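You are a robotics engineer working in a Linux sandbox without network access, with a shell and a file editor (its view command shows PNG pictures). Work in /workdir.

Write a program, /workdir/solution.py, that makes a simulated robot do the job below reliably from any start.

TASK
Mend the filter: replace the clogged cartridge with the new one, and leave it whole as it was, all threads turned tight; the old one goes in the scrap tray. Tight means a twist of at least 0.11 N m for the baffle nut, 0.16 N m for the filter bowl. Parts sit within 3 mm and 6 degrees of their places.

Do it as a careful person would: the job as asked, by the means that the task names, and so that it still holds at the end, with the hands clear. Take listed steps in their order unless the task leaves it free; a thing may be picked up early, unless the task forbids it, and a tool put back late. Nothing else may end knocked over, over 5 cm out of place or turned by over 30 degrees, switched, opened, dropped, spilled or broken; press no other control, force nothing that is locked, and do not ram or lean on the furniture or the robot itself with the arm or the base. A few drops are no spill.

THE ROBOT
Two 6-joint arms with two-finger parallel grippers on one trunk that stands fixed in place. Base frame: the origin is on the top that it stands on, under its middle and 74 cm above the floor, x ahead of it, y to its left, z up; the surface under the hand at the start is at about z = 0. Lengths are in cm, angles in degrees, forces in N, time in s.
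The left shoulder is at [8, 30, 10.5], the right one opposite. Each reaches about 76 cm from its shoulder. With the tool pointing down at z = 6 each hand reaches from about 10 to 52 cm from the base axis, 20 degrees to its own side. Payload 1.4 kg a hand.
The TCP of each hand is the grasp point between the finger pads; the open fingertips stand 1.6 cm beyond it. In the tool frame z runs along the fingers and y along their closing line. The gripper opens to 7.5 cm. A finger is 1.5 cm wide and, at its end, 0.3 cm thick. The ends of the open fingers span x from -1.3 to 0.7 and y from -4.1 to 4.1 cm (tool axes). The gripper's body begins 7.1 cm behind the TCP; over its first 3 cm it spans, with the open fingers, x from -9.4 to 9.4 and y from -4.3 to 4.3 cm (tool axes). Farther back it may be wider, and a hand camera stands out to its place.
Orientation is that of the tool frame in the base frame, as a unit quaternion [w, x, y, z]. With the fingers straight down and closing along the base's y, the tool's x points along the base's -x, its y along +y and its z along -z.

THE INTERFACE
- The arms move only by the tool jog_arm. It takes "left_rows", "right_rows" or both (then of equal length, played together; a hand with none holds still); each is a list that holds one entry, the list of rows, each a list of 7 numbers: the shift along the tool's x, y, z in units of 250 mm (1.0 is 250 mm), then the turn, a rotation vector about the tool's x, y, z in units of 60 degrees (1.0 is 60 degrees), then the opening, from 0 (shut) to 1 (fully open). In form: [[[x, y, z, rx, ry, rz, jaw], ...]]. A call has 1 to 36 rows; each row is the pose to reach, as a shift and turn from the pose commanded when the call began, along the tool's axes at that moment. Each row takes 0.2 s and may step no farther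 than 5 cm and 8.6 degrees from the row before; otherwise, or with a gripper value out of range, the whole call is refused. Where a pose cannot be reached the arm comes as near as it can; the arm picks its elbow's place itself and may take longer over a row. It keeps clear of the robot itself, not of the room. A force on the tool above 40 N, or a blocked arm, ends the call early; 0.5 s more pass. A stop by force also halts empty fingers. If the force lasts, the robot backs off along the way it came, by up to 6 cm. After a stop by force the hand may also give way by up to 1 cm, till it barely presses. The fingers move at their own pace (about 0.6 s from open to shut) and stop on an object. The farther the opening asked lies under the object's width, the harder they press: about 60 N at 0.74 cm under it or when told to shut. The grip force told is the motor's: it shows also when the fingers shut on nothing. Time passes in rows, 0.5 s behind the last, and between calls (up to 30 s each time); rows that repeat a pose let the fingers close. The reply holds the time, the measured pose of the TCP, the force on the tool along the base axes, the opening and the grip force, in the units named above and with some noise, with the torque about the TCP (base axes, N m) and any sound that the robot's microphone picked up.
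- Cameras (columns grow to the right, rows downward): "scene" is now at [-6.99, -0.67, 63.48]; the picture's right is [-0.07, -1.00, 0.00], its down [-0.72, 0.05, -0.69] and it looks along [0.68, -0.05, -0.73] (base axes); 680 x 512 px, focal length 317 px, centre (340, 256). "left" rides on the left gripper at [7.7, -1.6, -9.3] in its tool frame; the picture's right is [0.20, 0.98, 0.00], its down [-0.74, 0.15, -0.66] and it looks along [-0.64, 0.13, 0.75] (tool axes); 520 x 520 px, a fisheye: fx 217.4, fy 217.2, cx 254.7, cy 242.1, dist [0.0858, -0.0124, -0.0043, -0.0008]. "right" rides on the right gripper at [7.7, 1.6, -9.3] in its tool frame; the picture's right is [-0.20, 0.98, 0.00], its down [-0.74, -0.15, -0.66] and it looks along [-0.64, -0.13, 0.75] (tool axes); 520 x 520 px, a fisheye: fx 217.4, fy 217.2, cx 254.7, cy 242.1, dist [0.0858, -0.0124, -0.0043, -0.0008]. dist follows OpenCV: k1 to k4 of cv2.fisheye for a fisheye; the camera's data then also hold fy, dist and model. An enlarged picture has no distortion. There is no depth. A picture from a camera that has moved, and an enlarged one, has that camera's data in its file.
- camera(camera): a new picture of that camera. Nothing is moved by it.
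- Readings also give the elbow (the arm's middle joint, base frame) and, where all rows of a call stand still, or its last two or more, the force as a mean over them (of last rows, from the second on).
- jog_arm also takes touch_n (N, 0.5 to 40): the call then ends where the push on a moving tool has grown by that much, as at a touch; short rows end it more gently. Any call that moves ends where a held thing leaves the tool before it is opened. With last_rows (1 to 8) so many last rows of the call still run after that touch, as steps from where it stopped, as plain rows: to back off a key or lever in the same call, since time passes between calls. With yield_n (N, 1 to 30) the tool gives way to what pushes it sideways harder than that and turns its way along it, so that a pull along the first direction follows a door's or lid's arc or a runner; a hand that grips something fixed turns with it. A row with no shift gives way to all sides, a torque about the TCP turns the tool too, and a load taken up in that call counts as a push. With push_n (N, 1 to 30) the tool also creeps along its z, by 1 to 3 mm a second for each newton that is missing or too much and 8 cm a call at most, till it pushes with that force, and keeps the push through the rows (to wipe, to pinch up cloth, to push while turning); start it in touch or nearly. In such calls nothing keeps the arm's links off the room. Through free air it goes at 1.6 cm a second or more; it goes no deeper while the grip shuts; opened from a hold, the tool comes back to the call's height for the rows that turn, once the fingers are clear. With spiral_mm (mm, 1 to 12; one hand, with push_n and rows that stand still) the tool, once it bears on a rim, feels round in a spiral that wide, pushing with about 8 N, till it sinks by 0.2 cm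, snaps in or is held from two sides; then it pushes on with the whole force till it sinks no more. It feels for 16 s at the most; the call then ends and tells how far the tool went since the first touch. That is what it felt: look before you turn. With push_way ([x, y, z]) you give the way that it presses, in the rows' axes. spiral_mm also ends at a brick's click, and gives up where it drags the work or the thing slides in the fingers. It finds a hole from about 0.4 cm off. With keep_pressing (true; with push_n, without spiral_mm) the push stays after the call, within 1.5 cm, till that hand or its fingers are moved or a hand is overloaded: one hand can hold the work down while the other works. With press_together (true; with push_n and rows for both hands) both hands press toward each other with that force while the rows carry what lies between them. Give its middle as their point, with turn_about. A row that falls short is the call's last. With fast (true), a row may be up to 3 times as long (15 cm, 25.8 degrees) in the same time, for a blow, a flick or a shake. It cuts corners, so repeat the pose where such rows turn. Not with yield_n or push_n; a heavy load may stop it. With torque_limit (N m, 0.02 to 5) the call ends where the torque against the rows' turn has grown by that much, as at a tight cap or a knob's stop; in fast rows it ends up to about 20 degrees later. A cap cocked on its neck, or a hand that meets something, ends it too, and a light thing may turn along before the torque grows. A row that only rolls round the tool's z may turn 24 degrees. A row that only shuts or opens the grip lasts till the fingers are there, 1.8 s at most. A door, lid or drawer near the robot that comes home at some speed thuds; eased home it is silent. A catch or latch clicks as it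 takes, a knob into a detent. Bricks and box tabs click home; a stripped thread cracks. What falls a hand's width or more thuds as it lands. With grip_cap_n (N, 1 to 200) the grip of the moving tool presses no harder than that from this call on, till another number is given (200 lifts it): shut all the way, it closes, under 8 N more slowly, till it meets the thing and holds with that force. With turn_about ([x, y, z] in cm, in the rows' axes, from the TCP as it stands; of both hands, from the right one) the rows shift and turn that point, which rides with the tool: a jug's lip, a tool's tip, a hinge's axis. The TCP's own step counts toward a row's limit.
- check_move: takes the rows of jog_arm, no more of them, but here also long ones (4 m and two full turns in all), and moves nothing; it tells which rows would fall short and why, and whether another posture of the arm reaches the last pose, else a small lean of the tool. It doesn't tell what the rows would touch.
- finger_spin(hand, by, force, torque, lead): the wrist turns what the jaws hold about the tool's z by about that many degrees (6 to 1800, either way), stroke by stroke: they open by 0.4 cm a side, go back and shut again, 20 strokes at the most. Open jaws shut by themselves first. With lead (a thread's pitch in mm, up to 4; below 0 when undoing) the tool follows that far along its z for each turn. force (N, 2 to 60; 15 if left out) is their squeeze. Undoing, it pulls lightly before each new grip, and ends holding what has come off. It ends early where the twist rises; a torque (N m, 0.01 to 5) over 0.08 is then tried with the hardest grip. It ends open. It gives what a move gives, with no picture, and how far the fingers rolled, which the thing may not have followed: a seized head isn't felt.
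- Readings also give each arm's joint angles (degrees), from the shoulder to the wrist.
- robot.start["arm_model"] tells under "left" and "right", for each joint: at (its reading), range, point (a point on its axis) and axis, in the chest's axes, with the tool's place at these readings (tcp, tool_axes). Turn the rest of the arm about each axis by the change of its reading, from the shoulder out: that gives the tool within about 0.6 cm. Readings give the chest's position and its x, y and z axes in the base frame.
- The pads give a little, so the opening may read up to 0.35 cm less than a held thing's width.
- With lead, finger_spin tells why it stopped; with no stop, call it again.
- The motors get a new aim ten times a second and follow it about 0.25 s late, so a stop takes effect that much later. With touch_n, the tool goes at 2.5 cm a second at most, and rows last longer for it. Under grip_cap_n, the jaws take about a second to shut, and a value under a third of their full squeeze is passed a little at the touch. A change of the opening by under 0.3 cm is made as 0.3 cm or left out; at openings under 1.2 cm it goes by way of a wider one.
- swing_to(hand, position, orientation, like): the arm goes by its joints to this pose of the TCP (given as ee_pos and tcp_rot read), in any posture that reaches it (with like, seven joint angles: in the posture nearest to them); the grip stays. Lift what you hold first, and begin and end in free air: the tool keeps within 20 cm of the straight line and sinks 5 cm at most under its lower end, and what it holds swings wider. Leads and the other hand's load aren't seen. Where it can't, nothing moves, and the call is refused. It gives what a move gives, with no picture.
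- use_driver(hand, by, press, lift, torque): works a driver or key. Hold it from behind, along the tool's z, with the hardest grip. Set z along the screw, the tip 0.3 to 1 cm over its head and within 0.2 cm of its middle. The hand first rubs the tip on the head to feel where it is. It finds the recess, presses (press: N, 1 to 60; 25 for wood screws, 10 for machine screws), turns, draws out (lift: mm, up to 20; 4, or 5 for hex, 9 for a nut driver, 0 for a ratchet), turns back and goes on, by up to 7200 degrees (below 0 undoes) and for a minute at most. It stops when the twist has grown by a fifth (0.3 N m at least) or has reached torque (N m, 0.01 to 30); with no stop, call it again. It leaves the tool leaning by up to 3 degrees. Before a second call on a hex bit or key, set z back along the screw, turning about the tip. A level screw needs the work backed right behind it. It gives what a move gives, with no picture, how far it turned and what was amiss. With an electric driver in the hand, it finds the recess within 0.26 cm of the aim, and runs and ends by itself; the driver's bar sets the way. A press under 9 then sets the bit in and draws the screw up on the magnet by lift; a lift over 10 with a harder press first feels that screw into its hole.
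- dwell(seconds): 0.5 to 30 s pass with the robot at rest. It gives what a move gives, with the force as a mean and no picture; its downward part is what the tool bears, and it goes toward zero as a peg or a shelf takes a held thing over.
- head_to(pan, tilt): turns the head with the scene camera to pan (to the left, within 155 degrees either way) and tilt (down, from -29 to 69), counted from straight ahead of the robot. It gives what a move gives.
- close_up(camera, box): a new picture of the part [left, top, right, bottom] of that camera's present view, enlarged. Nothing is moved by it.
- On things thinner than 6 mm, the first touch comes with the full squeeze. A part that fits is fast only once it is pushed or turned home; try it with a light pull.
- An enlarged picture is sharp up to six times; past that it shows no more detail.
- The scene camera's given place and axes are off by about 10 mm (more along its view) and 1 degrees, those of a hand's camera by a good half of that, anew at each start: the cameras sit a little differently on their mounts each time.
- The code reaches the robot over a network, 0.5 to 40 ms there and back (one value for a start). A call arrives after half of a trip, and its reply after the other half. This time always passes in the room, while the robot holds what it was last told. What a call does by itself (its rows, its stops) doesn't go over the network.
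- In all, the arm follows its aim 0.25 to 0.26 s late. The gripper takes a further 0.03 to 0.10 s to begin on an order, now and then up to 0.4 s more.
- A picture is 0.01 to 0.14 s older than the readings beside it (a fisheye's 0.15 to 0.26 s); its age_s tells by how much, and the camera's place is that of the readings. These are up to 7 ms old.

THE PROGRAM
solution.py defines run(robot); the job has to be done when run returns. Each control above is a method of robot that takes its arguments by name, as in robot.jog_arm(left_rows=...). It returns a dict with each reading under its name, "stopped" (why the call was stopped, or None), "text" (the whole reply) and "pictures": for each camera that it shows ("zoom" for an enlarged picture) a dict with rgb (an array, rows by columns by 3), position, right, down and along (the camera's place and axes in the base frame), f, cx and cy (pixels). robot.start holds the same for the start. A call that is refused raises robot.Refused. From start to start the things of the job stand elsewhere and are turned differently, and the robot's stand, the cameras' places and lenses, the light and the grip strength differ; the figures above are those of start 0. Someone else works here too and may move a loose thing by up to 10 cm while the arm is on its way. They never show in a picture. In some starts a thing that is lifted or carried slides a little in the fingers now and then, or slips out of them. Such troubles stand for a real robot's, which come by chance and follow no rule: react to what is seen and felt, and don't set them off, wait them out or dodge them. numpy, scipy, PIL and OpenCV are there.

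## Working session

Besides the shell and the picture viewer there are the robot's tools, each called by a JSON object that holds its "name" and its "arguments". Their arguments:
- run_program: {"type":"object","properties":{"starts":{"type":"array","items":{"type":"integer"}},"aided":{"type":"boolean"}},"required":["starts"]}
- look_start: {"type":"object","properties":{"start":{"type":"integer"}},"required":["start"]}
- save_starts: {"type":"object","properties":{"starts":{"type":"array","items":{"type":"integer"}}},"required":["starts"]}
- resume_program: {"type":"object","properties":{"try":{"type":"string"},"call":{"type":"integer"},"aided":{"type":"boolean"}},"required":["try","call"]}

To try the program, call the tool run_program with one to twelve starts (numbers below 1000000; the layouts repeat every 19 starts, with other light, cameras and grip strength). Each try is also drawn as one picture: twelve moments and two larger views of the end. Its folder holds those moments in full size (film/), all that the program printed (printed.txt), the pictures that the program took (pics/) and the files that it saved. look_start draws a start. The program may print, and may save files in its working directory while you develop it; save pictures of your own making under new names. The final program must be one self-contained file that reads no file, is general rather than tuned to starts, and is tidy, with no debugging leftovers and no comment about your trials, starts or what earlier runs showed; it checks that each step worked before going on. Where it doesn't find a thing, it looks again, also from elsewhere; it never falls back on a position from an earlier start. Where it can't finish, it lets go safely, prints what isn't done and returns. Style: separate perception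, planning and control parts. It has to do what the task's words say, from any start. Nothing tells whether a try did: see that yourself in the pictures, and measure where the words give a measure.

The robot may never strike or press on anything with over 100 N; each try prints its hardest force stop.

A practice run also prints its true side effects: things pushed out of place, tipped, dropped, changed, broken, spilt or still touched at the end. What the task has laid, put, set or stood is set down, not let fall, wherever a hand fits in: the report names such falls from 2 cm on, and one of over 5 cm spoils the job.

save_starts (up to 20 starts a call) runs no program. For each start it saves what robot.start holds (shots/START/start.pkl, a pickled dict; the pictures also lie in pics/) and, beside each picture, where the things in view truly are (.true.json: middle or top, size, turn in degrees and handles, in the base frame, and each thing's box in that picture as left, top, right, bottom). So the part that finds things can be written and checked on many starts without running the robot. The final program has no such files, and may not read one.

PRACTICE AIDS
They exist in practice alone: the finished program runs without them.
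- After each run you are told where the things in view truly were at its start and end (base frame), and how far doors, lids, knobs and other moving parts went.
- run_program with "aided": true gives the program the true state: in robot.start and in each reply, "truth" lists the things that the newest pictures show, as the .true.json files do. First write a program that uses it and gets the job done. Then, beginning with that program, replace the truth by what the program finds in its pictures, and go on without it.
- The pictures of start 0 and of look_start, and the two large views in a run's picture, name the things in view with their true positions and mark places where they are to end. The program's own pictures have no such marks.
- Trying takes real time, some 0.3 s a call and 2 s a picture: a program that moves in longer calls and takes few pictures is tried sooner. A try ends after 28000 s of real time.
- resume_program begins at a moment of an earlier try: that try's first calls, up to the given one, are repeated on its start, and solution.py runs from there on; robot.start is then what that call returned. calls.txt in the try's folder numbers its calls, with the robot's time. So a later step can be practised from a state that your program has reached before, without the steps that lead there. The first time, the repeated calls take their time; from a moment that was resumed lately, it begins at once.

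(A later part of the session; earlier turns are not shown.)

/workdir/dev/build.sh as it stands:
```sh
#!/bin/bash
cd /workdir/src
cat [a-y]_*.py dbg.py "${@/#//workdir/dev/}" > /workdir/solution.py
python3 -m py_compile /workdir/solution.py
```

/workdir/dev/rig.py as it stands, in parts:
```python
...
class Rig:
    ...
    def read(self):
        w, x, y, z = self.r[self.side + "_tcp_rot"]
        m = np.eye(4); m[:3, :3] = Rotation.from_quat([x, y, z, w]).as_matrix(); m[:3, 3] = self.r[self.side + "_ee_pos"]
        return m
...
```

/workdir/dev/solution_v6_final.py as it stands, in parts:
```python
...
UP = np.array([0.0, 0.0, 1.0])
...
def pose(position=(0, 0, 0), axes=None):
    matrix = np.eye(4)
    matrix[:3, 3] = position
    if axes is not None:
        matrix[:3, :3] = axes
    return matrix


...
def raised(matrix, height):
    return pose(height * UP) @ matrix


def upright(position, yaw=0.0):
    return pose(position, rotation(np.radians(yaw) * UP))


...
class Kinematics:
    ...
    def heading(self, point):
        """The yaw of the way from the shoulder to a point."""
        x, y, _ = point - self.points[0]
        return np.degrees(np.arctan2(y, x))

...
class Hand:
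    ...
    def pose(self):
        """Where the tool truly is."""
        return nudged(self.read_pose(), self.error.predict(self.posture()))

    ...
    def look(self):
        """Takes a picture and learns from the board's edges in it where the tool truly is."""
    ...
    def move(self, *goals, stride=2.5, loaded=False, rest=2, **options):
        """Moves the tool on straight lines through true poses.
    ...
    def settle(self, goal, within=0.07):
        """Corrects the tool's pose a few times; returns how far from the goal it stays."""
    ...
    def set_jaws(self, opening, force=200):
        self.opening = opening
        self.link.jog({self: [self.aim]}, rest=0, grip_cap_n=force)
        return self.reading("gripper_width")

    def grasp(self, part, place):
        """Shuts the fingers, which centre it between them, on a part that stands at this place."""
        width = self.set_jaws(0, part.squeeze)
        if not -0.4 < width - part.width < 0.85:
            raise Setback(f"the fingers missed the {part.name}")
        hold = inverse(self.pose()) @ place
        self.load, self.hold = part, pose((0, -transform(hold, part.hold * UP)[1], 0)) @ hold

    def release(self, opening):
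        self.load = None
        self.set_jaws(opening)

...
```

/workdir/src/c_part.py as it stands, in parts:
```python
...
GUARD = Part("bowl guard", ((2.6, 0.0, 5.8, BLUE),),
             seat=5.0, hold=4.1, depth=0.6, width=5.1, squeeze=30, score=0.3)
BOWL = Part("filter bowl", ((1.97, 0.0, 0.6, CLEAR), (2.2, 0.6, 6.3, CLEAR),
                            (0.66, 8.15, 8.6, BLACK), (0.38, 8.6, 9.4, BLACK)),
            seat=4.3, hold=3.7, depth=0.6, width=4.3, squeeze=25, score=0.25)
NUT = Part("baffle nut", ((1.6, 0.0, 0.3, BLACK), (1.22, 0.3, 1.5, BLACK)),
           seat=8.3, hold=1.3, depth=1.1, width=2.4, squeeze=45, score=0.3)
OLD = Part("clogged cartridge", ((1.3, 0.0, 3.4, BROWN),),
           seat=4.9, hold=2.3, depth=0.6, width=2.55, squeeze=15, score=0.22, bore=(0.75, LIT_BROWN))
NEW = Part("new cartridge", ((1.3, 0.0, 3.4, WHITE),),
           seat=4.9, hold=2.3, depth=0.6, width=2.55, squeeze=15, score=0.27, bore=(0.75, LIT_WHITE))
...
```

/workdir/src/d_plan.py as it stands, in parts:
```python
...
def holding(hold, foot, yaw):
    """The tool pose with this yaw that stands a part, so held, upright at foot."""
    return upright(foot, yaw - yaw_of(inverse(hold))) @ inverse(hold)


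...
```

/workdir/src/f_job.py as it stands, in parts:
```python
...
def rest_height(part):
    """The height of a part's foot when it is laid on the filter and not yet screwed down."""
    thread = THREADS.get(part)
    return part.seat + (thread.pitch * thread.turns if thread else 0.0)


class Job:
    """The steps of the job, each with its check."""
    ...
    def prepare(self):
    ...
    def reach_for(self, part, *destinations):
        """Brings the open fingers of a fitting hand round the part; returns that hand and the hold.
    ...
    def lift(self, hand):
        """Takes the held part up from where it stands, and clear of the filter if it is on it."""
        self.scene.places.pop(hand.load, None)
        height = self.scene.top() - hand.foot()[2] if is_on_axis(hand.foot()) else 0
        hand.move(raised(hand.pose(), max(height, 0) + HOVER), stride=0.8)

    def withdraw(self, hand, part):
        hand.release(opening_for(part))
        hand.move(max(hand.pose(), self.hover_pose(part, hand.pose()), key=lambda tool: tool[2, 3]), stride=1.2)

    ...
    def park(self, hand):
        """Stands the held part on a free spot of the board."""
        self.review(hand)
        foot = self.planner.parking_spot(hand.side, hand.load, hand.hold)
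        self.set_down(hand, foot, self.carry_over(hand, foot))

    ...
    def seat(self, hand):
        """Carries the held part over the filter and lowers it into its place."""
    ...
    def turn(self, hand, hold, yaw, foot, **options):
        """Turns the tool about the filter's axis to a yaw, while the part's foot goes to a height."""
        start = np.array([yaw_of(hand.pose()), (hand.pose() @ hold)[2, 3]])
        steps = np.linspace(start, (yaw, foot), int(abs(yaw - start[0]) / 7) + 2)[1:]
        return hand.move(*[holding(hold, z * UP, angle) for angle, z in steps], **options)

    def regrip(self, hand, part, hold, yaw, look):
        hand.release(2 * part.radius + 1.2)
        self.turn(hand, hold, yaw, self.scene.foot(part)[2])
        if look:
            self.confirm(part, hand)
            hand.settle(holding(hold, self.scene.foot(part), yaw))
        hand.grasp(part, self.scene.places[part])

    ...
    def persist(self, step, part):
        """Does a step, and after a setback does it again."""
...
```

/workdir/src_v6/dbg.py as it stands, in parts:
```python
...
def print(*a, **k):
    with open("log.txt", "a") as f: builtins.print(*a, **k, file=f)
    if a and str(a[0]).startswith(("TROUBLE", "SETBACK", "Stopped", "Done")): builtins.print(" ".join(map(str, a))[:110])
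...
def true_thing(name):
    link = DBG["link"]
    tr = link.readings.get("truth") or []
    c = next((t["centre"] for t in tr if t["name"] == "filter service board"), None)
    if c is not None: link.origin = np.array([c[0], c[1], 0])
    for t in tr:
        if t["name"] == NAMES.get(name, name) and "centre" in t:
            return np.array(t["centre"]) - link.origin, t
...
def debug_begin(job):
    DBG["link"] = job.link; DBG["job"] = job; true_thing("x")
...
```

```bash
cd /workdir; cat dev/x8.py; cat dev/x7.py; cat dev/x5.py; cat dev/probe.py
```

```text
def run(robot):
    g = Rig(robot)
    c = g.read()[:2, 3]
    def rec(tag):
        log(tag, "Tz %.2f" % g.r["left_torque"][2], "nut", g.thing("baffle nut")["yaw"], "bowl", g.thing("filter bowl")["yaw"], "head", g.thing("filter head")["yaw"], "board", g.thing("filter service board")["yaw"], "w", g.r["left_gripper_width"], [l for l in g.r["text"].split("\n") if "heard" in l or "stopped" in l])
    rec("start")
    g.aim = g.read(); g.turn(1, c); rec("eased")
    g.jaws(0, 45); rec("hard grip")
    for k in range(12):
        g.turn(1.5, c); rec("ccw")
    for k in range(28):
        g.turn(-1.5, c); rec("cw")
        if "crack" in g.r["text"] or g.r["left_torque"][2] > 1.3: break
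def run(robot):
    g = Rig(robot)
    c = np.array([34.16, 13.81])
    def rec(tag):
        log(tag, "Tz %.2f" % g.r["left_torque"][2], "nut", g.thing("baffle nut")["yaw"], "head", g.thing("filter head")["yaw"], "board", g.thing("filter service board")["yaw"], "cart", g.thing("cartridge")["yaw"], "w", g.r["left_gripper_width"], [l for l in g.r["text"].split("\n") if "heard" in l or "stopped" in l])
    rec("start")
    g.aim = g.read(); g.turn(1, c); rec("eased")
    g.jaws(0, 200); rec("hard grip")
    for k in range(9):
        g.turn(1.5, c); rec("ccw")
    for k in range(45):
        g.turn(-1.5, c); rec("cw")
        if "crack" in g.r["text"] or g.r["left_torque"][2] > 1.3: break
def run(robot):
    g = Rig(robot); rng = np.random.default_rng(2)
    home = g.aim.copy(); home[:3, 3] = [34.13, 13.79, 9.12]
    for trial in range(170):
        d = rng.uniform(-0.2, 0.2, 2); tilt = rng.uniform(-1.5, 1.5, 2); h = rng.uniform(0.45, 0.9)
        g.to(offset(home, [*d, h], tilt), tries=2)
        n0 = g.nut(); b0 = g.thing("filter bowl"); h0 = g.thing("filter head")
        r = g.jaws(5.5); heard = [l for l in r["text"].split("\n") if "heard" in l]
        g.to(home, tries=2)
        n1 = g.nut(); b1 = g.thing("filter bowl"); h1 = g.thing("filter head")
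        g.jaws(0, 25); n2 = g.nut()
        g.shift([0, 0, 0.9], n=6)
        log(trial, "h %.2f" % h, "bowl0", np.round(np.array(b0["centre"]) - h0["centre"], 1), b0["tilt"], "bowl1", np.round(np.array(b1["centre"]) - h1["centre"], 1), b1["tilt"], "dyaw %+.0f" % wrap(b1["yaw"] - b0["yaw"]), "NUT %+.0f grip %+.0f up %+.0f" % (wrap(n1 - n0), wrap(n2 - n1), wrap(g.nut() - n2)), "at %.0f" % g.nut(), "w%.2f" % g.r["left_gripper_width"], heard)
        if g.r["left_gripper_width"] < 3.9: break
def run(robot):
    s = robot.start
    print("at resume:", s["t"], s["left_torque"], s["left_ft_force"], s["left_gripper_width"], s["left_ee_pos"])
    r = robot.camera(camera="left")
    print([(t["name"], t["centre"], t["yaw"], t["tilt"]) for t in r.get("truth", []) if t["name"] in ("baffle nut", "cartridge", "filter bowl", "filter head")])
```

```bash
cd /workdir; awk '$0 ~ /97[0-6]\./' runs/053_start88/calls.txt | cut -c1-200 | head -20; head -3 runs/053_start88/calls.txt | cut -c1-200; ls runs/053_start88/pics | tail -60 | head -40; sed -n 95,125p src/c_part.py
```

```text
495 971.0 s jog_arm
496 972.2 s jog_arm
497 973.5 s jog_arm
498 974.5 s jog_arm
499 975.6 s jog_arm
500 975.6 s camera
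1 2.4 s jog_arm
2 4.3 s jog_arm
3 4.4 s close_up
350_left.json
350_left.png
361_left.json
361_left.png
363_left.json
363_left.png
365_left.json
365_left.png
371_left.json
371_left.png
373_left.json
373_left.png
393_left.json
393_left.png
395_left.json
395_left.png
397_left.json
397_left.png
403_left.json
403_left.png
405_left.json
405_left.png
429_left.json
429_left.png
432_left.json
432_left.png
461_left.json
461_left.png
492_left.json
492_left.png
528_left.json
528_left.png
530_left.json
530_left.png
532_left.json
532_left.png
542_left.json
542_left.png
544_left.json
544_left.png
        from_wall = np.abs(box_distance(np.abs(points[:, :2]) - TRAY_HALF) + 0.15) - 0.15
        return box_distance(np.c_[from_wall, points[:, 2] - TRAY_HEIGHT])

    @staticmethod
    def outline(eyes):
        points, outward = rectangle(TRAY_HALF, 0.0, 1.0)
        is_far = ((eyes[:, None] - points) * outward).sum(axis=-1, keepdims=True) < 0
        points = points + np.where(is_far, TRAY_HEIGHT * UP, -0.3 * outward)
        return points, outward + (2 * is_far - 1) * UP, np.tile(YELLOW, (len(outward), 1))


GUARD = Part("bowl guard", ((2.6, 0.0, 5.8, BLUE),),
             seat=5.0, hold=4.1, depth=0.6, width=5.1, squeeze=30, score=0.3)
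BOWL = Part("filter bowl", ((1.97, 0.0, 0.6, CLEAR), (2.2, 0.6, 6.3, CLEAR),
                            (0.66, 8.15, 8.6, BLACK), (0.38, 8.6, 9.4, BLACK)),
            seat=4.3, hold=3.7, depth=0.6, width=4.3, squeeze=25, score=0.25)
NUT = Part("baffle nut", ((1.6, 0.0, 0.3, BLACK), (1.22, 0.3, 1.5, BLACK)),
           seat=8.3, hold=1.3, depth=1.1, width=2.4, squeeze=45, score=0.3)
OLD = Part("clogged cartridge", ((1.3, 0.0, 3.4, BROWN),),
           seat=4.9, hold=2.3, depth=0.6, width=2.55, squeeze=15, score=0.22, bore=(0.75, LIT_BROWN))
NEW = Part("new cartridge", ((1.3, 0.0, 3.4, WHITE),),
           seat=4.9, hold=2.3, depth=0.6, width=2.55, squeeze=15, score=0.27, bore=(0.75, LIT_WHITE))
TRAY = Tray()


def outline_scores(view, part, poses, gap, edges=0.0):
    """For each pose of the part: how well its outline shows, from -1 to 1.

    The tones are compared gap centimetres inside and outside the outline.  edges is the
    share that any edge along the outline earns, whatever its tones.
    """
```

```bash
cd /workdir; ls -d runs/04[0-9]_start126 runs/05[01]_start126; for d in runs/04[0-9]_start126 runs/05[01]_start126; do echo "$d $(wc -l < $d/log.txt 2>/dev/null) $(head -1 $d/log.txt 2>/dev/null | cut -c1-200)"; done
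```

```text
runs/040_start126
runs/041_start126
runs/042_start126
runs/043_start126
runs/044_start126
runs/045_start126
runs/046_start126
runs/047_start126
runs/048_start126
runs/049_start126
runs/050_start126
runs/051_start126
runs/040_start126  
runs/041_start126  
runs/042_start126  
runs/043_start126  
runs/044_start126 33 trial 0 nut [34.0, 14.0, 9.0] y64 t0 | bowl [34.1, 14.1, 10.1] y86 t0 | head [34.0, 14.0, 5.2] y-91 t0 cart y49.0 F [ 0. -0.  0.] w4.32
runs/045_start126  
runs/046_start126 28 trial 0 nut [34.0, 14.0, 9.0] y64 t0 | bowl [34.0, 14.0, 10.2] y87 t0 | head [34.0, 14.0, 5.2] y-91 t0 cart y49.0 F [ 0. -0. -0.] w4.32
runs/047_start126 120 0 d [0.   0.18] tilt [-1.1  1.3] step 0.06 bowl0 [0.1 0.2 5. ] 2 end z -0.01 9.7 dyaw -1 NUT +7 up +0 w4.32 ['+6 from [0.04 0.17 0.23] to [0.09 0.13 0.15]']
runs/048_start126 170 0 h 0.72 bowl0 [-0.2 -0.1  5.1] 2 bowl1 [0.  0.  4.4] 0 dyaw -1 NUT +0 grip +0 up +0 at 155 w4.32 []
runs/049_start126 50 0 h 0.91 bowl0 [-0.1 -0.1  5.4] 1 bowl1 [0.  0.  4.4] 0 dyaw +1 NUT +0 grip +0 up +0 at 155 w4.32 []
runs/050_start126 57 start Tz 0.27 nut 64.0 head -91.0 board -90.0 cart 49.0 w 2.34 []
runs/051_start126 43 start Tz 0.28 nut 91.0 bowl 86.0 head -91.0 board -90.0 w 4.32 []bash: runs/040_start126/log.txt: No such file or directory
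bash: runs/041_start126/log.txt: No such file or directory
bash: runs/042_start126/log.txt: No such file or directory
bash: runs/043_start126/log.txt: No such file or directory
bash: runs/045_start126/log.txt: No such file or directory
```

```bash
cd /workdir; awk '{for(i=1;i<=NF;i++) if($i=="dyaw") d=$(i+1); if (d+0>4||d+0<-4) print}' runs/048_start126/log.txt | cut -c1-160; echo; awk '{for(i=1;i<=NF;i++) if($i=="dyaw") d=$(i+1); if (d+0>4||d+0<-4) print}' runs/049_start126/log.txt | cut -c1-160; echo; grep -v "NUT [+-][01] " runs/047_start126/log.txt | cut -c1-220; python3 - <<'P'
import cv2
a=cv2.imread('/workdir/runs/053_start88/pics/461_left.png'); b=cv2.imread('/workdir/runs/053_start88/pics/492_left.png'); c=cv2.imread('/workdir/runs/053_start88/pics/528_left.png')
import numpy as np
cv2.imwrite('/tmp/m.png',np.hstack([a,b,c]))
P
ls runs/053_start88/pics | tr '\n' ' '
```

```text
15 h 0.70 bowl0 [0.  0.2 5.1] 1 bowl1 [0.  0.  4.4] 0 dyaw +10 NUT +1 grip -1 up +1 at 156 w4.26 []
25 h 0.63 bowl0 [0.1 0.2 5. ] 1 bowl1 [0.  0.  4.4] 0 dyaw -10 NUT +1 grip +0 up +0 at 156 w4.32 []
27 h 0.58 bowl0 [-0.1  0.2  5. ] 1 bowl1 [0.  0.  4.4] 0 dyaw +5 NUT +0 grip +0 up -1 at 155 w4.29 []
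36 h 0.48 bowl0 [-0.1  0.2  4.9] 1 bowl1 [0.  0.  4.4] 0 dyaw +11 NUT +0 grip +0 up +0 at 155 w4.22 []
53 h 0.55 bowl0 [-0.2  0.1  5. ] 1 bowl1 [0.  0.  4.4] 0 dyaw -10 NUT +2 grip +0 up +0 at 157 w4.22 []
72 h 0.74 bowl0 [ 0.2 -0.1  5.1] 1 bowl1 [0.  0.  4.4] 0 dyaw -17 NUT +0 grip +0 up +0 at 158 w4.32 []
73 h 0.56 bowl0 [0.1 0.1 5. ] 2 bowl1 [0.  0.  4.4] 0 dyaw -11 NUT +0 grip +0 up +0 at 158 w4.22 []
86 h 0.53 bowl0 [-0.1  0.1  4.9] 1 bowl1 [0.  0.  4.4] 0 dyaw -18 NUT +0 grip +0 up +1 at 159 w4.32 []
101 h 0.52 bowl0 [-0.2  0.2  4.9] 1 bowl1 [0.  0.  4.4] 0 dyaw +7 NUT +0 grip +0 up +0 at 159 w4.26 []
115 h 0.50 bowl0 [0.2 0.1 5. ] 1 bowl1 [0.  0.  4.4] 0 dyaw +9 NUT +0 grip +0 up -1 at 158 w4.22 []
122 h 0.47 bowl0 [0.1 0.  5. ] 2 bowl1 [0.  0.  4.4] 0 dyaw -12 NUT +1 grip +0 up +0 at 159 w4.29 []
128 h 0.60 bowl0 [-0.2  0.2  5. ] 2 bowl1 [0.  0.  4.4] 0 dyaw +22 NUT +0 grip +0 up +0 at 159 w4.32 []
160 h 0.50 bowl0 [ 0.  -0.1  5. ] 1 bowl1 [0.  0.  4.4] 0 dyaw -34 NUT +4 grip +0 up +0 at 163 w4.29 []
162 h 0.65 bowl0 [0.  0.1 5. ] 1 bowl1 [0.  0.  4.4] 0 dyaw -5 NUT +1 grip +0 up -1 at 163 w4.22 []

6 h 0.97 bowl0 [ 0.  -0.2  5.4] 1 bowl1 [0.  0.  4.4] 0 dyaw +94 NUT -4 grip +0 up +0 at 151 w4.32 []
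13 h 1.22 bowl0 [-0.1  0.2  5.8] 1 bowl1 [0.  0.  4.4] 0 dyaw -70 NUT +1 grip +0 up +0 at 152 w4.32 []
15 h 1.37 bowl0 [-0.2  0.   5.7] 1 bowl1 [0.  0.  4.4] 0 dyaw +12 NUT +0 grip +0 up +0 at 152 w4.22 []
18 h 1.25 bowl0 [0.1 0.  5.7] 0 bowl1 [0.  0.  4.4] 0 dyaw -121 NUT +1 grip +0 up -1 at 152 w4.22 []
22 h 1.14 bowl0 [ 1.4 -0.5  5.4] 13 bowl1 [1.1 0.  4.3] 15 dyaw -12 NUT +1 grip +0 up -1 at 153 w4.36 []
24 h 1.34 bowl0 [ 1.2 -0.4  5.7] 13 bowl1 [1.2 0.  4.3] 15 dyaw +8 NUT +0 grip +0 up -1 at 153 w4.36 []
25 h 1.19 bowl0 [ 0.9 -0.4  5.7] 11 bowl1 [ 1.  -0.1  4.3] 8 dyaw -5 NUT +1 grip +0 up +0 at 154 w4.32 []
26 h 1.12 bowl0 [ 1.5 -0.8  5.9] 22 bowl1 [1.2 0.  4.3] 15 dyaw -7 NUT +0 grip +0 up +0 at 154 w4.36 []
36 h 1.19 bowl0 [ 1.3 -0.4  5.6] 14 bowl1 [1.1 0.  4.3] 9 dyaw -10 NUT +0 grip +0 up +0 at 154 w4.36 []
37 h 1.26 bowl0 [ 1.5 -0.6  5.9] 18 bowl1 [1.2 0.  4.3] 10 dyaw +9 NUT +0 grip +1 up -1 at 154 w4.36 []
39 h 1.22 bowl0 [ 1.3 -0.4  5.7] 18 bowl1 [1.2 0.  4.3] 16 dyaw -16 NUT +9 grip +0 up +0 at 163 w4.29 []
40 h 1.36 bowl0 [ 1.2 -0.3  5.9] 12 bowl1 [1.2 0.  4.3] 15 dyaw -6 NUT +10 grip +0 up +1 at 174 w4.26 []
48 h 1.29 bowl0 [ 1.1 -0.7  4.3] 17 bowl1 [ 1.  -1.   4.2] 18 dyaw -10 NUT +0 grip +1 up +0 at 174 w4.16 []

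0 d [0.   0.18] tilt [-1.1  1.3] step 0.06 bowl0 [0.1 0.2 5. ] 2 end z -0.01 9.7 dyaw -1 NUT +7 up +0 w4.32 ['+6 from [0.04 0.17 0.23] to [0.09 0.13 0.15]']
13 d [-0.01 -0.09] tilt [-1.5  0.4] step 0.3 bowl0 [-0.3  0.1  5. ] 3 end z 0.07 9.8 dyaw +0 NUT +40 up +0 w4.19 ['+40 from [0.07 0.02 0.32] to [0.08 0.04 0.07]']
36 d [0.05 0.08] tilt [ 0.1 -0.6] step 0.06 bowl0 [-0.2  0.2  4.9] 5 end z 0.13 9.7 dyaw +0 NUT -3 up +0 w4.19 ['-3 from [0.01 0.04 0.29] to [ 0.01 -0.01  0.18]']
45 d [0.04 0.14] tilt [0.7 0.3] step 0.3 bowl0 [-0.2  0.1  5. ] 1 end z 0.04 9.7 dyaw -1 NUT +5 up +0 w4.19 ['+5 from [0.03 0.12 0.28] to [0.02 0.04 0.04]']
61 d [-0.17  0.17] tilt [ 0.4 -1.1] step 0.15 bowl0 [-0.4  0.2  4.8] 6 end z 0.27 9.8 dyaw +0 NUT -2 up +0 w4.19 ['-2 from [-0.14  0.1   0.4 ] to [-0.14  0.09  0.3 ]']
65 d [0.19 0.06] tilt [ 1.3 -0.5] step 0.06 bowl0 [-0.3  0.2  4.8] 6 end z 0.17 9.7 dyaw +1 NUT -6 up +0 w4.19 ['-6 from [ 0.1  -0.02  0.3 ] to [ 0.   -0.12  0.19]']
000_left.json 000_left.png 000_right.json 000_right.png 000_scene.json 000_scene.png 003_zoom.json 003_zoom.png 006_right.json 006_right.png 008_right.json 008_right.png 012_zoom.json 012_zoom.png 016_left.json 016_left.png 019_left.json 019_left.png 024_right.json 024_right.png 026_right.json 026_right.png 029_right.json 029_right.png 036_left.json 036_left.png 039_left.json 039_left.png 041_left.json 041_left.png 066_left.json 066_left.png 069_left.json 069_left.png 071_left.json 071_left.png 074_left.json 074_left.png 077_left.json 077_left.png 080_left.json 080_left.png 081_scene.json 081_scene.png 083_left.json 083_left.png 093_left.json 093_left.png 096_left.json 096_left.png 098_left.json 098_left.png 100_left.json 100_left.png 107_left.json 107_left.png 113_left.json 113_left.png 117_left.json 117_left.png 144_left.json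 144_left.png 149_left.json 149_left.png 152_left.json 152_left.png 170_left.json 170_left.png 172_left.json 172_left.png 174_left.json 174_left.png 175_scene.json 175_scene.png 177_left.json 177_left.png 185_left.json 185_left.png 187_left.json 187_left.png 189_left.json 189_left.png 191_left.json 191_left.png 198_left.json 198_left.png 202_left.json 202_left.png 206_left.json 206_left.png 232_left.json 232_left.png 238_left.json 238_left.png 241_left.json 241_left.png 268_left.json 268_left.png 271_left.json 271_left.png 275_left.json 275_left.png 299_left.json 299_left.png 306_left.json 306_left.png 309_left.json 309_left.png 316_left.json 316_left.png 318_left.json 318_left.png 320_left.json 320_left.png 321_scene.json 321_scene.png 323_left.json 323_left.png 332_left.json 332_left.png 334_left.json 334_left.png 336_left.json 336_left.png 338_left.json 338_left.png 342_left.json 342_left.png 344_left.json 344_left.png 346_left.json 346_left.png 347_scene.json 347_scene.png 349_left.json 349_left.png 350_left.json 350_left.png 361_left.json 361_left.png 363_left.json 363_left.png 365_left.json 365_left.png 371_left.json 371_left.png 373_left.json 373_left.png 393_left.json 393_left.png 395_left.json 395_left.png 397_left.json 397_left.png 403_left.json 403_left.png 405_left.json 405_left.png 429_left.json 429_left.png 432_left.json 432_left.png 461_left.json 461_left.png 492_left.json 492_left.png 528_left.json 528_left.png 530_left.json 530_left.png 532_left.json 532_left.png 542_left.json 542_left.png 544_left.json 544_left.png 554_left.json 554_left.png 558_left.json 558_left.png 561_left.json 561_left.png 592_left.json 592_left.png 621_left.json 621_left.png 623_left.json 623_left.png 625_left.json 625_left.png 632_left.json 632_left.png 634_left.json 634_left.png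 675_left.json 675_left.png 
```

View /tmp/m.png

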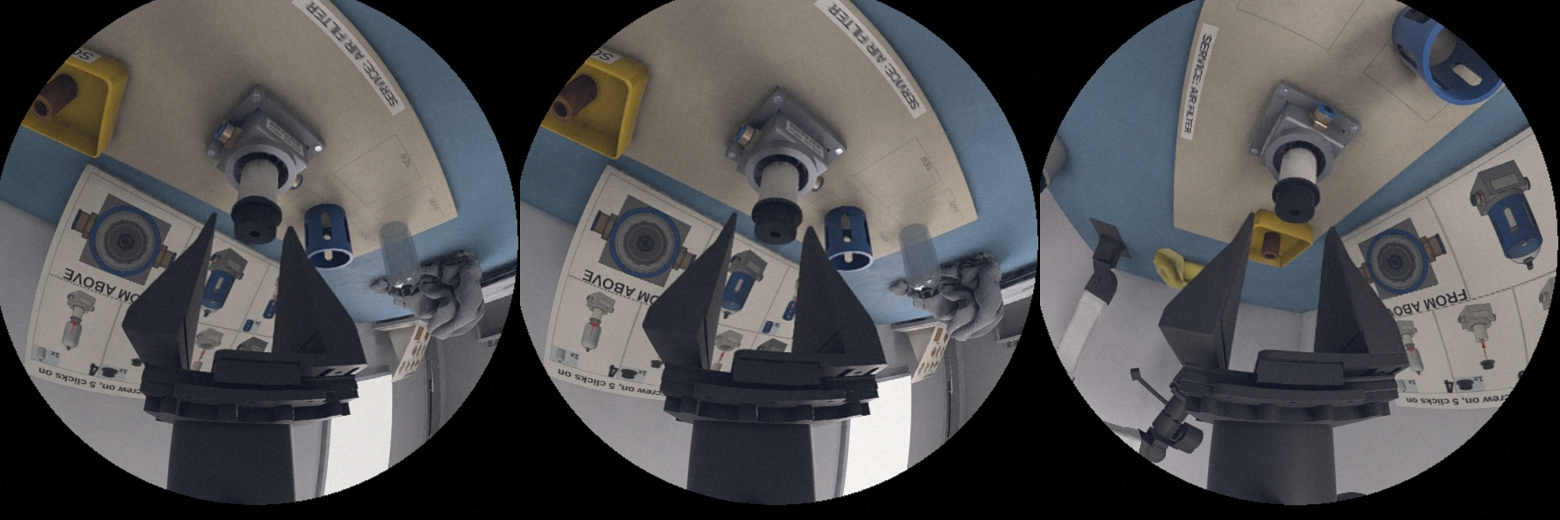

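```bash
cd /workdir; cat > dev/x9.py <<'E'

VARIANTS = ["drop7", "drop4", "light2", "narrow7", "firm"]
TRIALS = 220
def xlog(*a):
    with open("x.txt", "a") as f: builtins.print(*a, file=f)
def wrap(a): return (a + 180) % 360 - 180
def xstate():
    h, n, b = (true_thing(k) for k in ("filter head", "baffle nut", "filter bowl"))
    if not (h and n and b): return np.nan, np.full(3, np.nan), np.nan, np.nan
    return n[1]["yaw"] - h[1]["yaw"], (b[0] - h[0] - [0, 0, 4.4]).round(2), b[1]["yaw"], b[1]["tilt"]
def land(job, hand, kind, d, yaw):
    rest = rest_height(BOWL)
    at = lambda h: holding(hand.hold, d + (rest + h) * UP, yaw)
    if kind.startswith(("drop", "narrow")):
        h = int(kind[-1]) / 10
        hand.settle(at(h), 0.12)
        s = xstate()
        hand.release(6.5 if kind.startswith("drop") else 4.7)
    else:
        hand.settle(at(0.7), 0.12)
        if kind.startswith("light"):
            hand.set_jaws(0, int(kind[5:]))
        s = xstate()
        hand.move(at(-0.05), stride=0.15)
        s2 = xstate()
        hand.release(6.5)
    return s
def run(robot):
    job = Job(robot); debug_begin(job)
    job.prepare()
    for part in (GUARD, BOWL, NUT, OLD): job.persist(job.take_off, part)
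    job.persist(job.put_on, NEW)
    rng = np.random.default_rng(int(abs(job.board[0, 3]) * 10000))
    count = [0]
    rest = rest_height(BOWL)
    def trials(part):
        hand, hold = job.reach_for(BOWL, rest * UP)
        hand.grasp(BOWL, job.scene.places[BOWL])
        job.lift(hand)
        job.seat(hand)
        hand.look()
        middle = hand.arm.heading(np.zeros(3))
        xlog("first", "nut %.0f" % wrap(xstate()[0] - tight))
        while True:
            hand.opening = 5.6
            hand.move(holding(hold, rest * UP, middle))
            if count[0] % 8 == 0: hand.look()
            hand.grasp(BOWL, upright(rest * UP))
            if count[0] >= TRIALS or abs(wrap(xstate()[0] - tight)) > 8: break
            n0 = xstate()[0]
            hand.move(raised(hand.pose(), 0.9), stride=0.25)
            n1 = xstate()[0]
            d = np.r_[rng.uniform(-0.12, 0.12, 2), 0]; yaw = middle + rng.uniform(-14, 14)
            kind = VARIANTS[rng.integers(len(VARIANTS))]
            s = land(job, hand, kind, d, yaw)
            e = xstate()
            count[0] += 1
            xlog("T", count[0], kind, "state %.0f" % wrap(n0 - tight), "up %+.0f" % wrap(n1 - n0), "pre %+.0f" % wrap(s[0] - n1), "NUT %+.0f" % wrap(e[0] - s[0]), "dyaw %+.0f" % wrap(e[2] - s[2]), "from", *s[1], "tilt", s[3], "to", *e[1], e[3])
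        job.lift(hand)
        job.park(hand)
    def loosen(part):
        hand, hold = job.reach_for(NUT)
        middle = hand.arm.heading(np.zeros(3))
        job.regrip(hand, NUT, hold, middle - 40, look=True)
        job.turn(hand, hold, middle + 40, NUT.seat)
        job.withdraw(hand, NUT)
    first = True
    while count[0] < TRIALS:
        if not first: job.persist(loosen, NUT)
        first = False
        job.persist(job.put_on, NUT)
        h, n = true_thing("filter head"), true_thing("baffle nut")
        tight = n[1]["yaw"] - h[1]["yaw"]
        xlog("tight", tight)
        job.persist(trials, BOWL)
E
dev/build.sh x9.py && echo ok
```

```text
ok
```

{"name": "run_program", "arguments": {"starts": [88,86,92], "aided": true}}

```text
start 88: the program crashed; ended at 3385 s after 2262 calls; force stops 1, the hardest at 40 N; side effects: filter head was pushed out of place; filter bowl is still touched; picture: runs/054_start88/film.png
truly, at the start (base frame, cm): cartridge middle [29.0, 6.7, 2.5], turned -6.0 degrees; baffle nut middle [34.0, 14.0, 9.0], turned -90.0 degrees; filter bowl middle [34.0, 14.0, 9.0], turned -90.0 degrees; bowl guard middle [34.0, 14.0, 7.9], turned -90.0 degrees; clogged cartridge middle [34.0, 14.0, 6.6], turned -90.0 degrees; scrap tray top [38.5, -3.5, 1.2], turned -90.0 degrees; yellow cloth middle [26.6, -33.0, 1.7], its own corners [[36.7, -30.4, 0.8], [34.6, -38.5, 0.1], [21.4, -36.5, 0.1], [21.7, -22.9, 0.1]], 29% lying open; filter head middle [34.0, 14.0, 5.2], turned -90.0 degrees; filter service board middle [34.0, 14.0, 1.0], turned -90.0 degrees; filter leaflet middle [59.9, 19.2, 13.3], turned -96.0 degrees; scrap tray middle [38.5, -3.5, 2.2], turned -90.0 degrees; grey t-shirt middle [30.7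, 61.7, 4.4], its own corners (two of the hem, then the upper outer ends) [[31.6, 52.3, 0.4], [28.8, 62.7, 0.2], [43.6, 53.6, 1.2], [24.8, 54.8, 0.1]], the middle of its top edge [34.0, 72.7, 0.4], 12% lying open
truly, at the end (base frame, cm): cartridge middle [32.5, 15.1, 7.7], turned 95.0 degrees; baffle nut middle [32.6, 15.0, 10.2], turned 41.0 degrees; filter bowl middle [32.6, 15.0, 10.7], turned -43.0 degrees; bowl guard middle [37.2, 26.2, 3.7], turned -62.0 degrees; clogged cartridge middle [38.4, -3.5, 2.9], turned -60.0 degrees; scrap tray top [38.5, -3.4, 1.2], turned -90.0 degrees; filter head middle [32.5, 15.1, 6.3], turned -111.0 degrees; filter service board middle [34.1, 14.1, 1.0], turned -90.0 degrees; scrap tray middle [38.5, -3.4, 2.2], turned -90.0 degrees; yellow cloth middle [26.6, -33.0, 1.7], its own corners [[36.7, -30.4, 0.8], [34.6, -38.5, 0.1], [21.4, -36.5, 0.1], [21.7, -22.9, 0.1]], 29% lying open; filter leaflet middle [59.9, 19.2, 13.3], turned -96.0 degrees
SETBACK the fingers missed the filter bowl t3252
SETBACK the fingers missed the filter bowl t3293
SETBACK the fingers missed the filter bowl t3336
SETBACK the fingers missed the filter bowl t3385
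Traceback (most recent call last):
  File "solution.py", line 1839, in run
    job.persist(trials, BOWL)
    ~~~~~~~~~~~^^^^^^^^^^^^^^
  File "solution.py", line 1666, in persist
    raise Trouble(reason)
<run_path>.Trouble: the fingers missed the filter bowl

start 86: the program crashed; ended at 3429 s after 2315 calls; force stops 2, the hardest at 40 N; side effects: none; picture: runs/054_start86/film.png
truly, at the start (base frame, cm): cartridge middle [31.1, 16.1, 2.5], turned 132.0 degrees; baffle nut middle [34.0, -1.0, 9.0], turned -90.0 degrees; filter bowl middle [34.0, -1.0, 9.0], turned -90.0 degrees; bowl guard middle [34.0, -1.0, 7.9], turned -90.0 degrees; scrap tray top [38.5, -18.5, 1.2], turned -90.0 degrees; scrap tray middle [38.5, -18.5, 2.2], turned -90.0 degrees; grey t-shirt middle [30.7, 46.7, 4.4], its own corners (two of the hem, then the upper outer ends) [[31.6, 37.3, 0.4], [28.8, 47.7, 0.2], [43.6, 38.6, 1.2], [24.8, 39.8, 0.1]], the middle of its top edge [34.0, 57.7, 0.4], 12% lying open; yellow cloth middle [26.6, -48.0, 1.7], its own corners [[36.7, -45.4, 0.8], [34.6, -53.5, 0.1], [21.4, -51.5, 0.1], [21.7, -37.9, 0.1]], 29% lying open; filter leaflet middle [57.0, 6.3, 13.3], turned -92.0 degrees; filter head middle [34.0, -1.0, 5.2], turned -90.0 degrees; filter service board middle [34.0, -1.0, 1.0], turned -90.0 degrees
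truly, at the end (base frame, cm): cartridge middle [34.3, -0.8, 7.6], turned -108.0 degrees; baffle nut middle [34.5, -0.5, 10.0], turned 147.0 degrees; filter bowl middle [28.1, 11.4, 5.5], turned -42.0 degrees; bowl guard middle [40.5, 11.2, 3.7], turned -72.0 degrees; clogged cartridge middle [38.4, -18.6, 2.9], turned -131.0 degrees; scrap tray top [38.5, -18.5, 1.2], turned -90.0 degrees; filter head middle [34.2, -1.0, 6.2], turned -6.0 degrees; filter service board middle [34.0, -1.0, 1.0], turned -90.0 degrees; scrap tray middle [38.5, -18.5, 2.2], turned -90.0 degrees; filter leaflet middle [57.0, 6.3, 13.3], turned -92.0 degrees; yellow cloth middle [26.6, -48.0, 1.7], its own corners [[36.7, -45.4, 0.8], [34.6, -53.5, 0.1], [21.4, -51.5, 0.1], [21.7, -37.9, 0.1]], 29% lying open
Traceback (most recent call last):
  File "solution.py", line 1835, in run
    job.persist(job.put_on, NUT)
    ~~~~~~~~~~~^^^^^^^^^^^^^^^^^
  File "solution.py", line 1662, in persist
    return step(part)
  File "solution.py", line 1426, in put_on
    hand, hold = self.reach_for(part, rest_height(part) * UP)
                 ~~~~~~~~~~~~~~^^^^^^^^^^^^^^^^^^^^^^^^^^^^^^
  File "solution.py", line 1309, in reach_for
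    raise Trouble(f"no hand can get at the {part.name}")
<run_path>.Trouble: no hand can get at the baffle nut

start 92: the program crashed; ended at 2945 s after 1964 calls; force stops 0; side effects: filter head was pushed out of place; filter bowl is still touched; picture: runs/054_start92/film.png
truly, at the start (base frame, cm): cartridge middle [26.8, 18.2, 2.5], turned -9.0 degrees; baffle nut middle [29.0, 4.0, 9.0], turned -90.0 degrees; filter bowl middle [29.0, 4.0, 9.0], turned -90.0 degrees; bowl guard middle [29.0, 4.0, 7.9], turned -90.0 degrees; scrap tray top [33.5, -13.5, 1.2], turned -90.0 degrees; scrap tray middle [33.5, -13.5, 2.2], turned -90.0 degrees; yellow cloth middle [21.6, -43.0, 1.7], its own corners [[31.7, -40.4, 0.8], [29.6, -48.5, 0.1], [16.4, -46.5, 0.1], [16.7, -32.9, 0.1]], 29% lying open; filter leaflet middle [55.2, 7.5, 13.3], turned -86.0 degrees; grey t-shirt middle [25.7, 51.7, 4.4], its own corners (two of the hem, then the upper outer ends) [[26.6, 42.3, 0.4], [23.8, 52.7, 0.2], [38.6, 43.6, 1.2], [19.8, 44.8, 0.1]], the middle of its top edge [29.0, 62.7, 0.4], 12% lying open; filter head middle [29.0, 4.0, 5.2], turned -90.0 degrees; filter service board middle [29.0, 4.0, 1.0], turned -90.0 degrees
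truly, at the end (base frame, cm): cartridge middle [23.0, 14.7, 6.6], turned -6.0 degrees; baffle nut middle [23.0, 14.7, 9.1], turned 87.0 degrees; filter bowl middle [23.0, 14.7, 9.6], turned 28.0 degrees; bowl guard middle [35.3, 14.6, 3.7], turned -70.0 degrees; clogged cartridge middle [33.2, -13.5, 2.9], turned -143.0 degrees; scrap tray top [33.3, -13.5, 1.2], turned -90.0 degrees; filter head middle [22.9, 14.8, 5.2], turned -81.0 degrees; filter service board middle [28.8, 4.0, 1.0], turned -90.0 degrees; yellow cloth middle [21.6, -43.0, 1.7], its own corners [[31.7, -40.4, 0.8], [29.6, -48.5, 0.1], [16.4, -46.5, 0.1], [16.7, -32.9, 0.1]], 29% lying open; scrap tray middle [33.3, -13.5, 2.2], turned -90.0 degrees; filter leaflet middle [55.2, 7.5, 13.3], turned -86.0 degrees; grey t-shirt middle [25.7, 51.7, 4.4], its own corners (two of the hem, then the upper outer ends) [[26.6, 42.3, 0.4], [23.8, 52.7, 0.2], [38.6, 43.6, 1.2], [19.8, 44.8, 0.1]], the middle of its top edge [29.0, 62.7, 0.4], 12% lying open
SETBACK the filter bowl meets something on its way down t2917
SETBACK the filter bowl meets something on its way down t2926
SETBACK the filter bowl meets something on its way down t2936
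SETBACK the filter bowl meets something on its way down t2945
Traceback (most recent call last):
  File "solution.py", line 1839, in run
    job.persist(trials, BOWL)
    ~~~~~~~~~~~^^^^^^^^^^^^^^
  File "solution.py", line 1666, in persist
    raise Trouble(reason)
<run_path>.Trouble: the filter bowl meets something on its way down
```

```bash
cd /workdir; cat > dev/t64.py <<'E'
import sys,glob,re,collections,numpy as np
rows=[]
for d in sorted(sum([glob.glob("/workdir/runs/%s*"%a) for a in sys.argv[1:]],[])):
    try: L=open(d+"/x.txt").read().split("\n")
    except FileNotFoundError: continue
    for l in L:
        w=l.split()
        if not w: continue
        if w[0]!="T":
            if w[0]=="first" and abs(float(w[2]))>1: print(d[-2:],l)
            continue
        g=lambda k,n=1: float(w[w.index(k)+n])
        r=dict(kind=w[2],up=g("up"),pre=g("pre"),nut=g("NUT"),dyaw=g("dyaw"),l=d[-2:]+" "+l)
        rows.append(r)
        if max(abs(r["up"]),abs(r["pre"]),abs(r["nut"]))>2: print(r["l"])
by=collections.defaultdict(list)
for r in rows: by[r["kind"]].append(r)
for k,v in sorted(by.items()):
    n=np.abs([r["nut"] for r in v]); b=np.abs([r["dyaw"] for r in v])
    print(k,len(v),"nut>2:",(n>2).sum(),"nut>8:",(n>8).sum(),"bowl>4:",(b>4).sum())
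E
python3 dev/t64.py 054; for d in runs/054*; do echo $d; tail -4 $d/x.txt; grep -c tight $d/x.txt; done
```

```text
86 T 9 firm state 1 up -1 pre +0 NUT +32 dyaw -1 from -0.1 0.0 0.7 tilt 0 to 0.0 0.0 -0.0 0
86 T 17 firm state 0 up +0 pre +0 NUT +22 dyaw +0 from -0.2 0.0 0.7 tilt 0 to 0.0 0.0 -0.0 0
86 T 29 firm state 0 up +0 pre +0 NUT +11 dyaw +0 from -0.2 0.0 0.7 tilt 0 to 0.0 0.0 -0.0 0
86 T 56 light2 state 0 up +0 pre +0 NUT -5 dyaw +0 from 0.1 0.1 0.7 tilt 0 to 0.0 0.0 -0.0 0
86 T 70 firm state -6 up +1 pre +0 NUT +26 dyaw +0 from -0.1 0.0 0.8 tilt 0 to 0.0 0.0 -0.0 0
86 T 80 light2 state 1 up +0 pre +0 NUT +7 dyaw +2 from -0.1 0.2 0.9 tilt 0 to 0.0 0.0 -0.0 0
86 T 101 light2 state 0 up +0 pre +0 NUT +8 dyaw +0 from 0.1 0.1 0.9 tilt 0 to 0.0 0.0 -0.0 0
86 T 108 light2 state 8 up +0 pre +0 NUT -20 dyaw +2 from 0.0 -0.2 0.8 tilt 0 to 0.0 0.0 -0.0 0
86 T 110 drop4 state 0 up +0 pre +0 NUT -11 dyaw +52 from -0.2 -0.1 0.4 tilt 0 to 0.0 0.0 -0.0 0
86 T 118 light2 state 0 up +0 pre +0 NUT +37 dyaw +8 from -0.2 0.0 0.7 tilt 0 to 0.0 0.0 -0.0 0
86 T 119 firm state 0 up +0 pre +0 NUT +18 dyaw +1 from -0.1 0.1 0.8 tilt 0 to 0.0 0.0 -0.0 0
86 T 132 narrow7 state 0 up +0 pre +0 NUT -3 dyaw +6 from -0.1 -0.2 0.7 tilt 0 to 0.0 0.0 -0.0 0
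86 T 151 drop4 state -1 up +0 pre +0 NUT -10 dyaw +3 from -0.1 -0.1 0.4 tilt 0 to 0.0 0.0 -0.0 0
88 T 16 firm state 0 up +0 pre +0 NUT +20 dyaw +3 from -0.1 0.1 0.7 tilt 0 to 0.0 0.0 -0.0 0
88 T 23 light2 state 0 up +0 pre +0 NUT +61 dyaw -5 from 0.1 0.2 0.8 tilt 0 to 0.0 0.0 -0.0 0
88 T 24 light2 state 0 up +0 pre +0 NUT +30 dyaw -1 from 0.0 0.2 0.9 tilt 0 to 0.0 0.0 -0.0 0
88 T 30 firm state 0 up +0 pre +0 NUT +38 dyaw +1 from -0.1 0.2 0.8 tilt 0 to 0.0 0.0 -0.0 0
88 T 46 firm state 1 up +0 pre +0 NUT +62 dyaw -1 from 0.1 0.1 0.8 tilt 0 to 0.0 0.0 -0.0 0
88 T 75 firm state 7 up +1 pre +0 NUT +8 dyaw -3 from 0.0 0.1 0.7 tilt 0 to 0.0 0.0 -0.0 0
88 T 78 light2 state 1 up -1 pre +0 NUT +22 dyaw -13 from -0.1 0.0 0.7 tilt 0 to 0.0 0.0 -0.0 0
88 T 81 firm state 0 up +1 pre +0 NUT +18 dyaw +1 from 0.1 0.1 0.7 tilt 0 to 0.0 0.0 -0.0 0
88 T 85 firm state 0 up +0 pre +0 NUT +38 dyaw +2 from -0.1 0.1 0.7 tilt 1 to 0.0 0.0 -0.0 0
88 T 90 drop7 state 0 up +0 pre +0 NUT -3 dyaw -121 from -0.1 0.1 0.7 tilt 0 to 0.0 0.0 -0.0 0
88 T 104 firm state -3 up +0 pre +0 NUT +28 dyaw +0 from -0.1 0.1 0.7 tilt 0 to 0.0 0.0 -0.0 0
88 T 108 drop7 state 0 up +0 pre +0 NUT -7 dyaw +79 from 0.1 0.1 0.7 tilt 0 to -0.5 -0.4 -0.0 8
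88 first nut -7
88 first nut -7
88 first nut -7
drop4 92 nut>2: 2 nut>8: 2 bowl>4: 5
drop7 89 nut>2: 2 nut>8: 0 bowl>4: 8
firm 108 nut>2: 12 nut>8: 11 bowl>4: 3
light2 103 nut>2: 8 nut>8: 5 bowl>4: 8
narrow7 103 nut>2: 1 nut>8: 0 bowl>4: 8
runs/054_start86
T 148 drop7 state -1 up +0 pre +0 NUT +0 dyaw +0 from -0.1 -0.1 0.8 tilt 0 to 0.0 0.0 -0.0 0
T 149 drop4 state -1 up +0 pre +0 NUT +0 dyaw +0 from 0.0 0.0 0.5 tilt 0 to 0.0 0.0 -0.0 0
T 150 drop7 state -1 up +0 pre +0 NUT +0 dyaw +0 from -0.1 0.0 0.8 tilt 0 to 0.0 0.0 -0.0 0
T 151 drop4 state -1 up +0 pre +0 NUT -10 dyaw +3 from -0.1 -0.1 0.4 tilt 0 to 0.0 0.0 -0.0 0
10
runs/054_start88
first nut -7
first nut -7
T 124 drop7 state -7 up +0 pre +1 NUT -1 dyaw +0 from 0.0 -0.1 0.1 tilt 1 to 0.0 0.0 -0.0 0
first nut -7
11
runs/054_start92
T 217 drop7 state 1 up +0 pre +0 NUT +0 dyaw +2 from 0.0 0.0 0.1 tilt 0 to 0.0 0.0 -0.0 0
T 218 narrow7 state 1 up +0 pre +0 NUT +0 dyaw +1 from 0.0 -0.1 -0.0 tilt 1 to 0.0 0.0 -0.0 0
T 219 light2 state 1 up +0 pre +0 NUT +0 dyaw -1 from 0.0 0.0 0.0 tilt 0 to 0.0 0.0 -0.0 0
T 220 firm state 1 up +0 pre +0 NUT +0 dyaw +1 from 0.1 0.0 0.0 tilt 0 to 0.0 0.0 -0.0 0
1
```

```bash
cd /workdir; sed -i 's/        rows.append(r)/        if g("from",3)<0.3: continue\n        rows.append(r)/' dev/t64.py; python3 dev/t64.py 054 | tail -5; grep -A6 "T 107 " runs/054_start88/x.txt; awk '$1=="T" && $17<0.3' runs/054_start92/x.txt | head -3;  awk '$1=="T" && $17<0.3 {c++} END{print c}' runs/054_start92/x.txt; grep -h -v "to -\?0.0 -\?0.0 -\?0.0 0" runs/054_start8[68]/x.txt | grep ^T | head -30; grep -n "STEP" runs/054_start86/log.txt | tail -4
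```

```text
drop4 39 nut>2: 2 nut>8: 2 bowl>4: 5
drop7 46 nut>2: 2 nut>8: 0 bowl>4: 8
firm 61 nut>2: 12 nut>8: 11 bowl>4: 3
light2 50 nut>2: 8 nut>8: 5 bowl>4: 8
narrow7 68 nut>2: 1 nut>8: 0 bowl>4: 8
T 107 firm state 0 up +0 pre +0 NUT +0 dyaw +0 from 0.0 -0.1 0.6 tilt 0 to 0.0 0.0 -0.0 0
T 108 drop7 state 0 up +0 pre +0 NUT -7 dyaw +79 from 0.1 0.1 0.7 tilt 0 to -0.5 -0.4 -0.0 8
T 109 firm state -7 up +0 pre +0 NUT -1 dyaw -5 from 0.1 -0.2 0.7 tilt 2 to 0.1 -0.6 0.1 7
T 110 narrow7 state -7 up +0 pre +0 NUT +0 dyaw -16 from 0.2 -0.4 0.9 tilt 5 to 0.7 -1.0 0.1 18
T 111 firm state -7 up +0 pre -1 NUT +0 dyaw +0 from 0.4 -0.7 0.9 tilt 9 to 0.0 -1.2 0.0 11
T 112 light2 state -7 up +0 pre +0 NUT -1 dyaw +1 from 0.6 -0.9 1.0 tilt 11 to -0.1 -1.1 0.0 11
T 113 firm state -7 up -1 pre +1 NUT -1 dyaw +11 from 1.2 -0.6 1.2 tilt 19 to 0.4 -0.6 0.5 11
T 4 light2 state 0 up +0 pre +0 NUT +0 dyaw +0 from 0.0 0.0 0.1 tilt 0 to 0.0 0.0 -0.0 0
T 5 firm state 0 up +0 pre +0 NUT +0 dyaw +1 from 0.0 0.0 0.0 tilt 0 to 0.0 0.0 -0.0 0
T 6 drop4 state 0 up +0 pre +0 NUT +1 dyaw +0 from 0.0 0.0 0.1 tilt 0 to 0.0 0.0 -0.0 0
217
T 29 drop4 state 0 up +0 pre +0 NUT +0 dyaw -1 from 0.1 0.0 0.4 tilt 1 to -0.1 0.0 -0.0 0
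T 108 drop7 state 0 up +0 pre +0 NUT -7 dyaw +79 from 0.1 0.1 0.7 tilt 0 to -0.5 -0.4 -0.0 8
T 109 firm state -7 up +0 pre +0 NUT -1 dyaw -5 from 0.1 -0.2 0.7 tilt 2 to 0.1 -0.6 0.1 7
T 110 narrow7 state -7 up +0 pre +0 NUT +0 dyaw -16 from 0.2 -0.4 0.9 tilt 5 to 0.7 -1.0 0.1 18
T 111 firm state -7 up +0 pre -1 NUT +0 dyaw +0 from 0.4 -0.7 0.9 tilt 9 to 0.0 -1.2 0.0 11
T 112 light2 state -7 up +0 pre +0 NUT -1 dyaw +1 from 0.6 -0.9 1.0 tilt 11 to -0.1 -1.1 0.0 11
T 113 firm state -7 up -1 pre +1 NUT -1 dyaw +11 from 1.2 -0.6 1.2 tilt 19 to 0.4 -0.6 0.5 11
T 114 drop7 state -7 up +0 pre +0 NUT -1 dyaw +0 from 0.3 -0.3 1.0 tilt 9 to 0.3 -0.8 0.2 9
T 115 drop7 state -7 up +1 pre -1 NUT +1 dyaw +1 from 0.3 -0.6 0.7 tilt 7 to 1.0 -1.0 -0.2 19
T 116 drop4 state -6 up +0 pre +0 NUT +0 dyaw +2 from 1.0 -1.0 -0.2 tilt 18 to 0.9 -1.0 -0.2 18
T 117 drop7 state -6 up +0 pre +0 NUT +0 dyaw -13 from 1.8 -0.6 0.6 tilt 17 to 1.1 -0.9 -0.2 19
T 119 drop4 state -7 up +0 pre +0 NUT +1 dyaw +0 from 0.0 -0.1 -0.0 tilt 0 to 0.7 -0.7 -0.1 13
2332:STEP put_on baffle nut t3023 cpu 86 head (array([0. , 0. , 5.2]), -89.0, 0)
2375:STEP trials filter bowl t3065 cpu 88 head (array([0. , 0. , 5.2]), -91.0, 0)
2631:STEP loosen baffle nut t3402 cpu 93 head (array([-0.3, -0.1,  6.3]), -86.0, 0)
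2656:STEP put_on baffle nut t3426 cpu 94 head (array([0.2, 0. , 6.2]), -6.0, 8)
```

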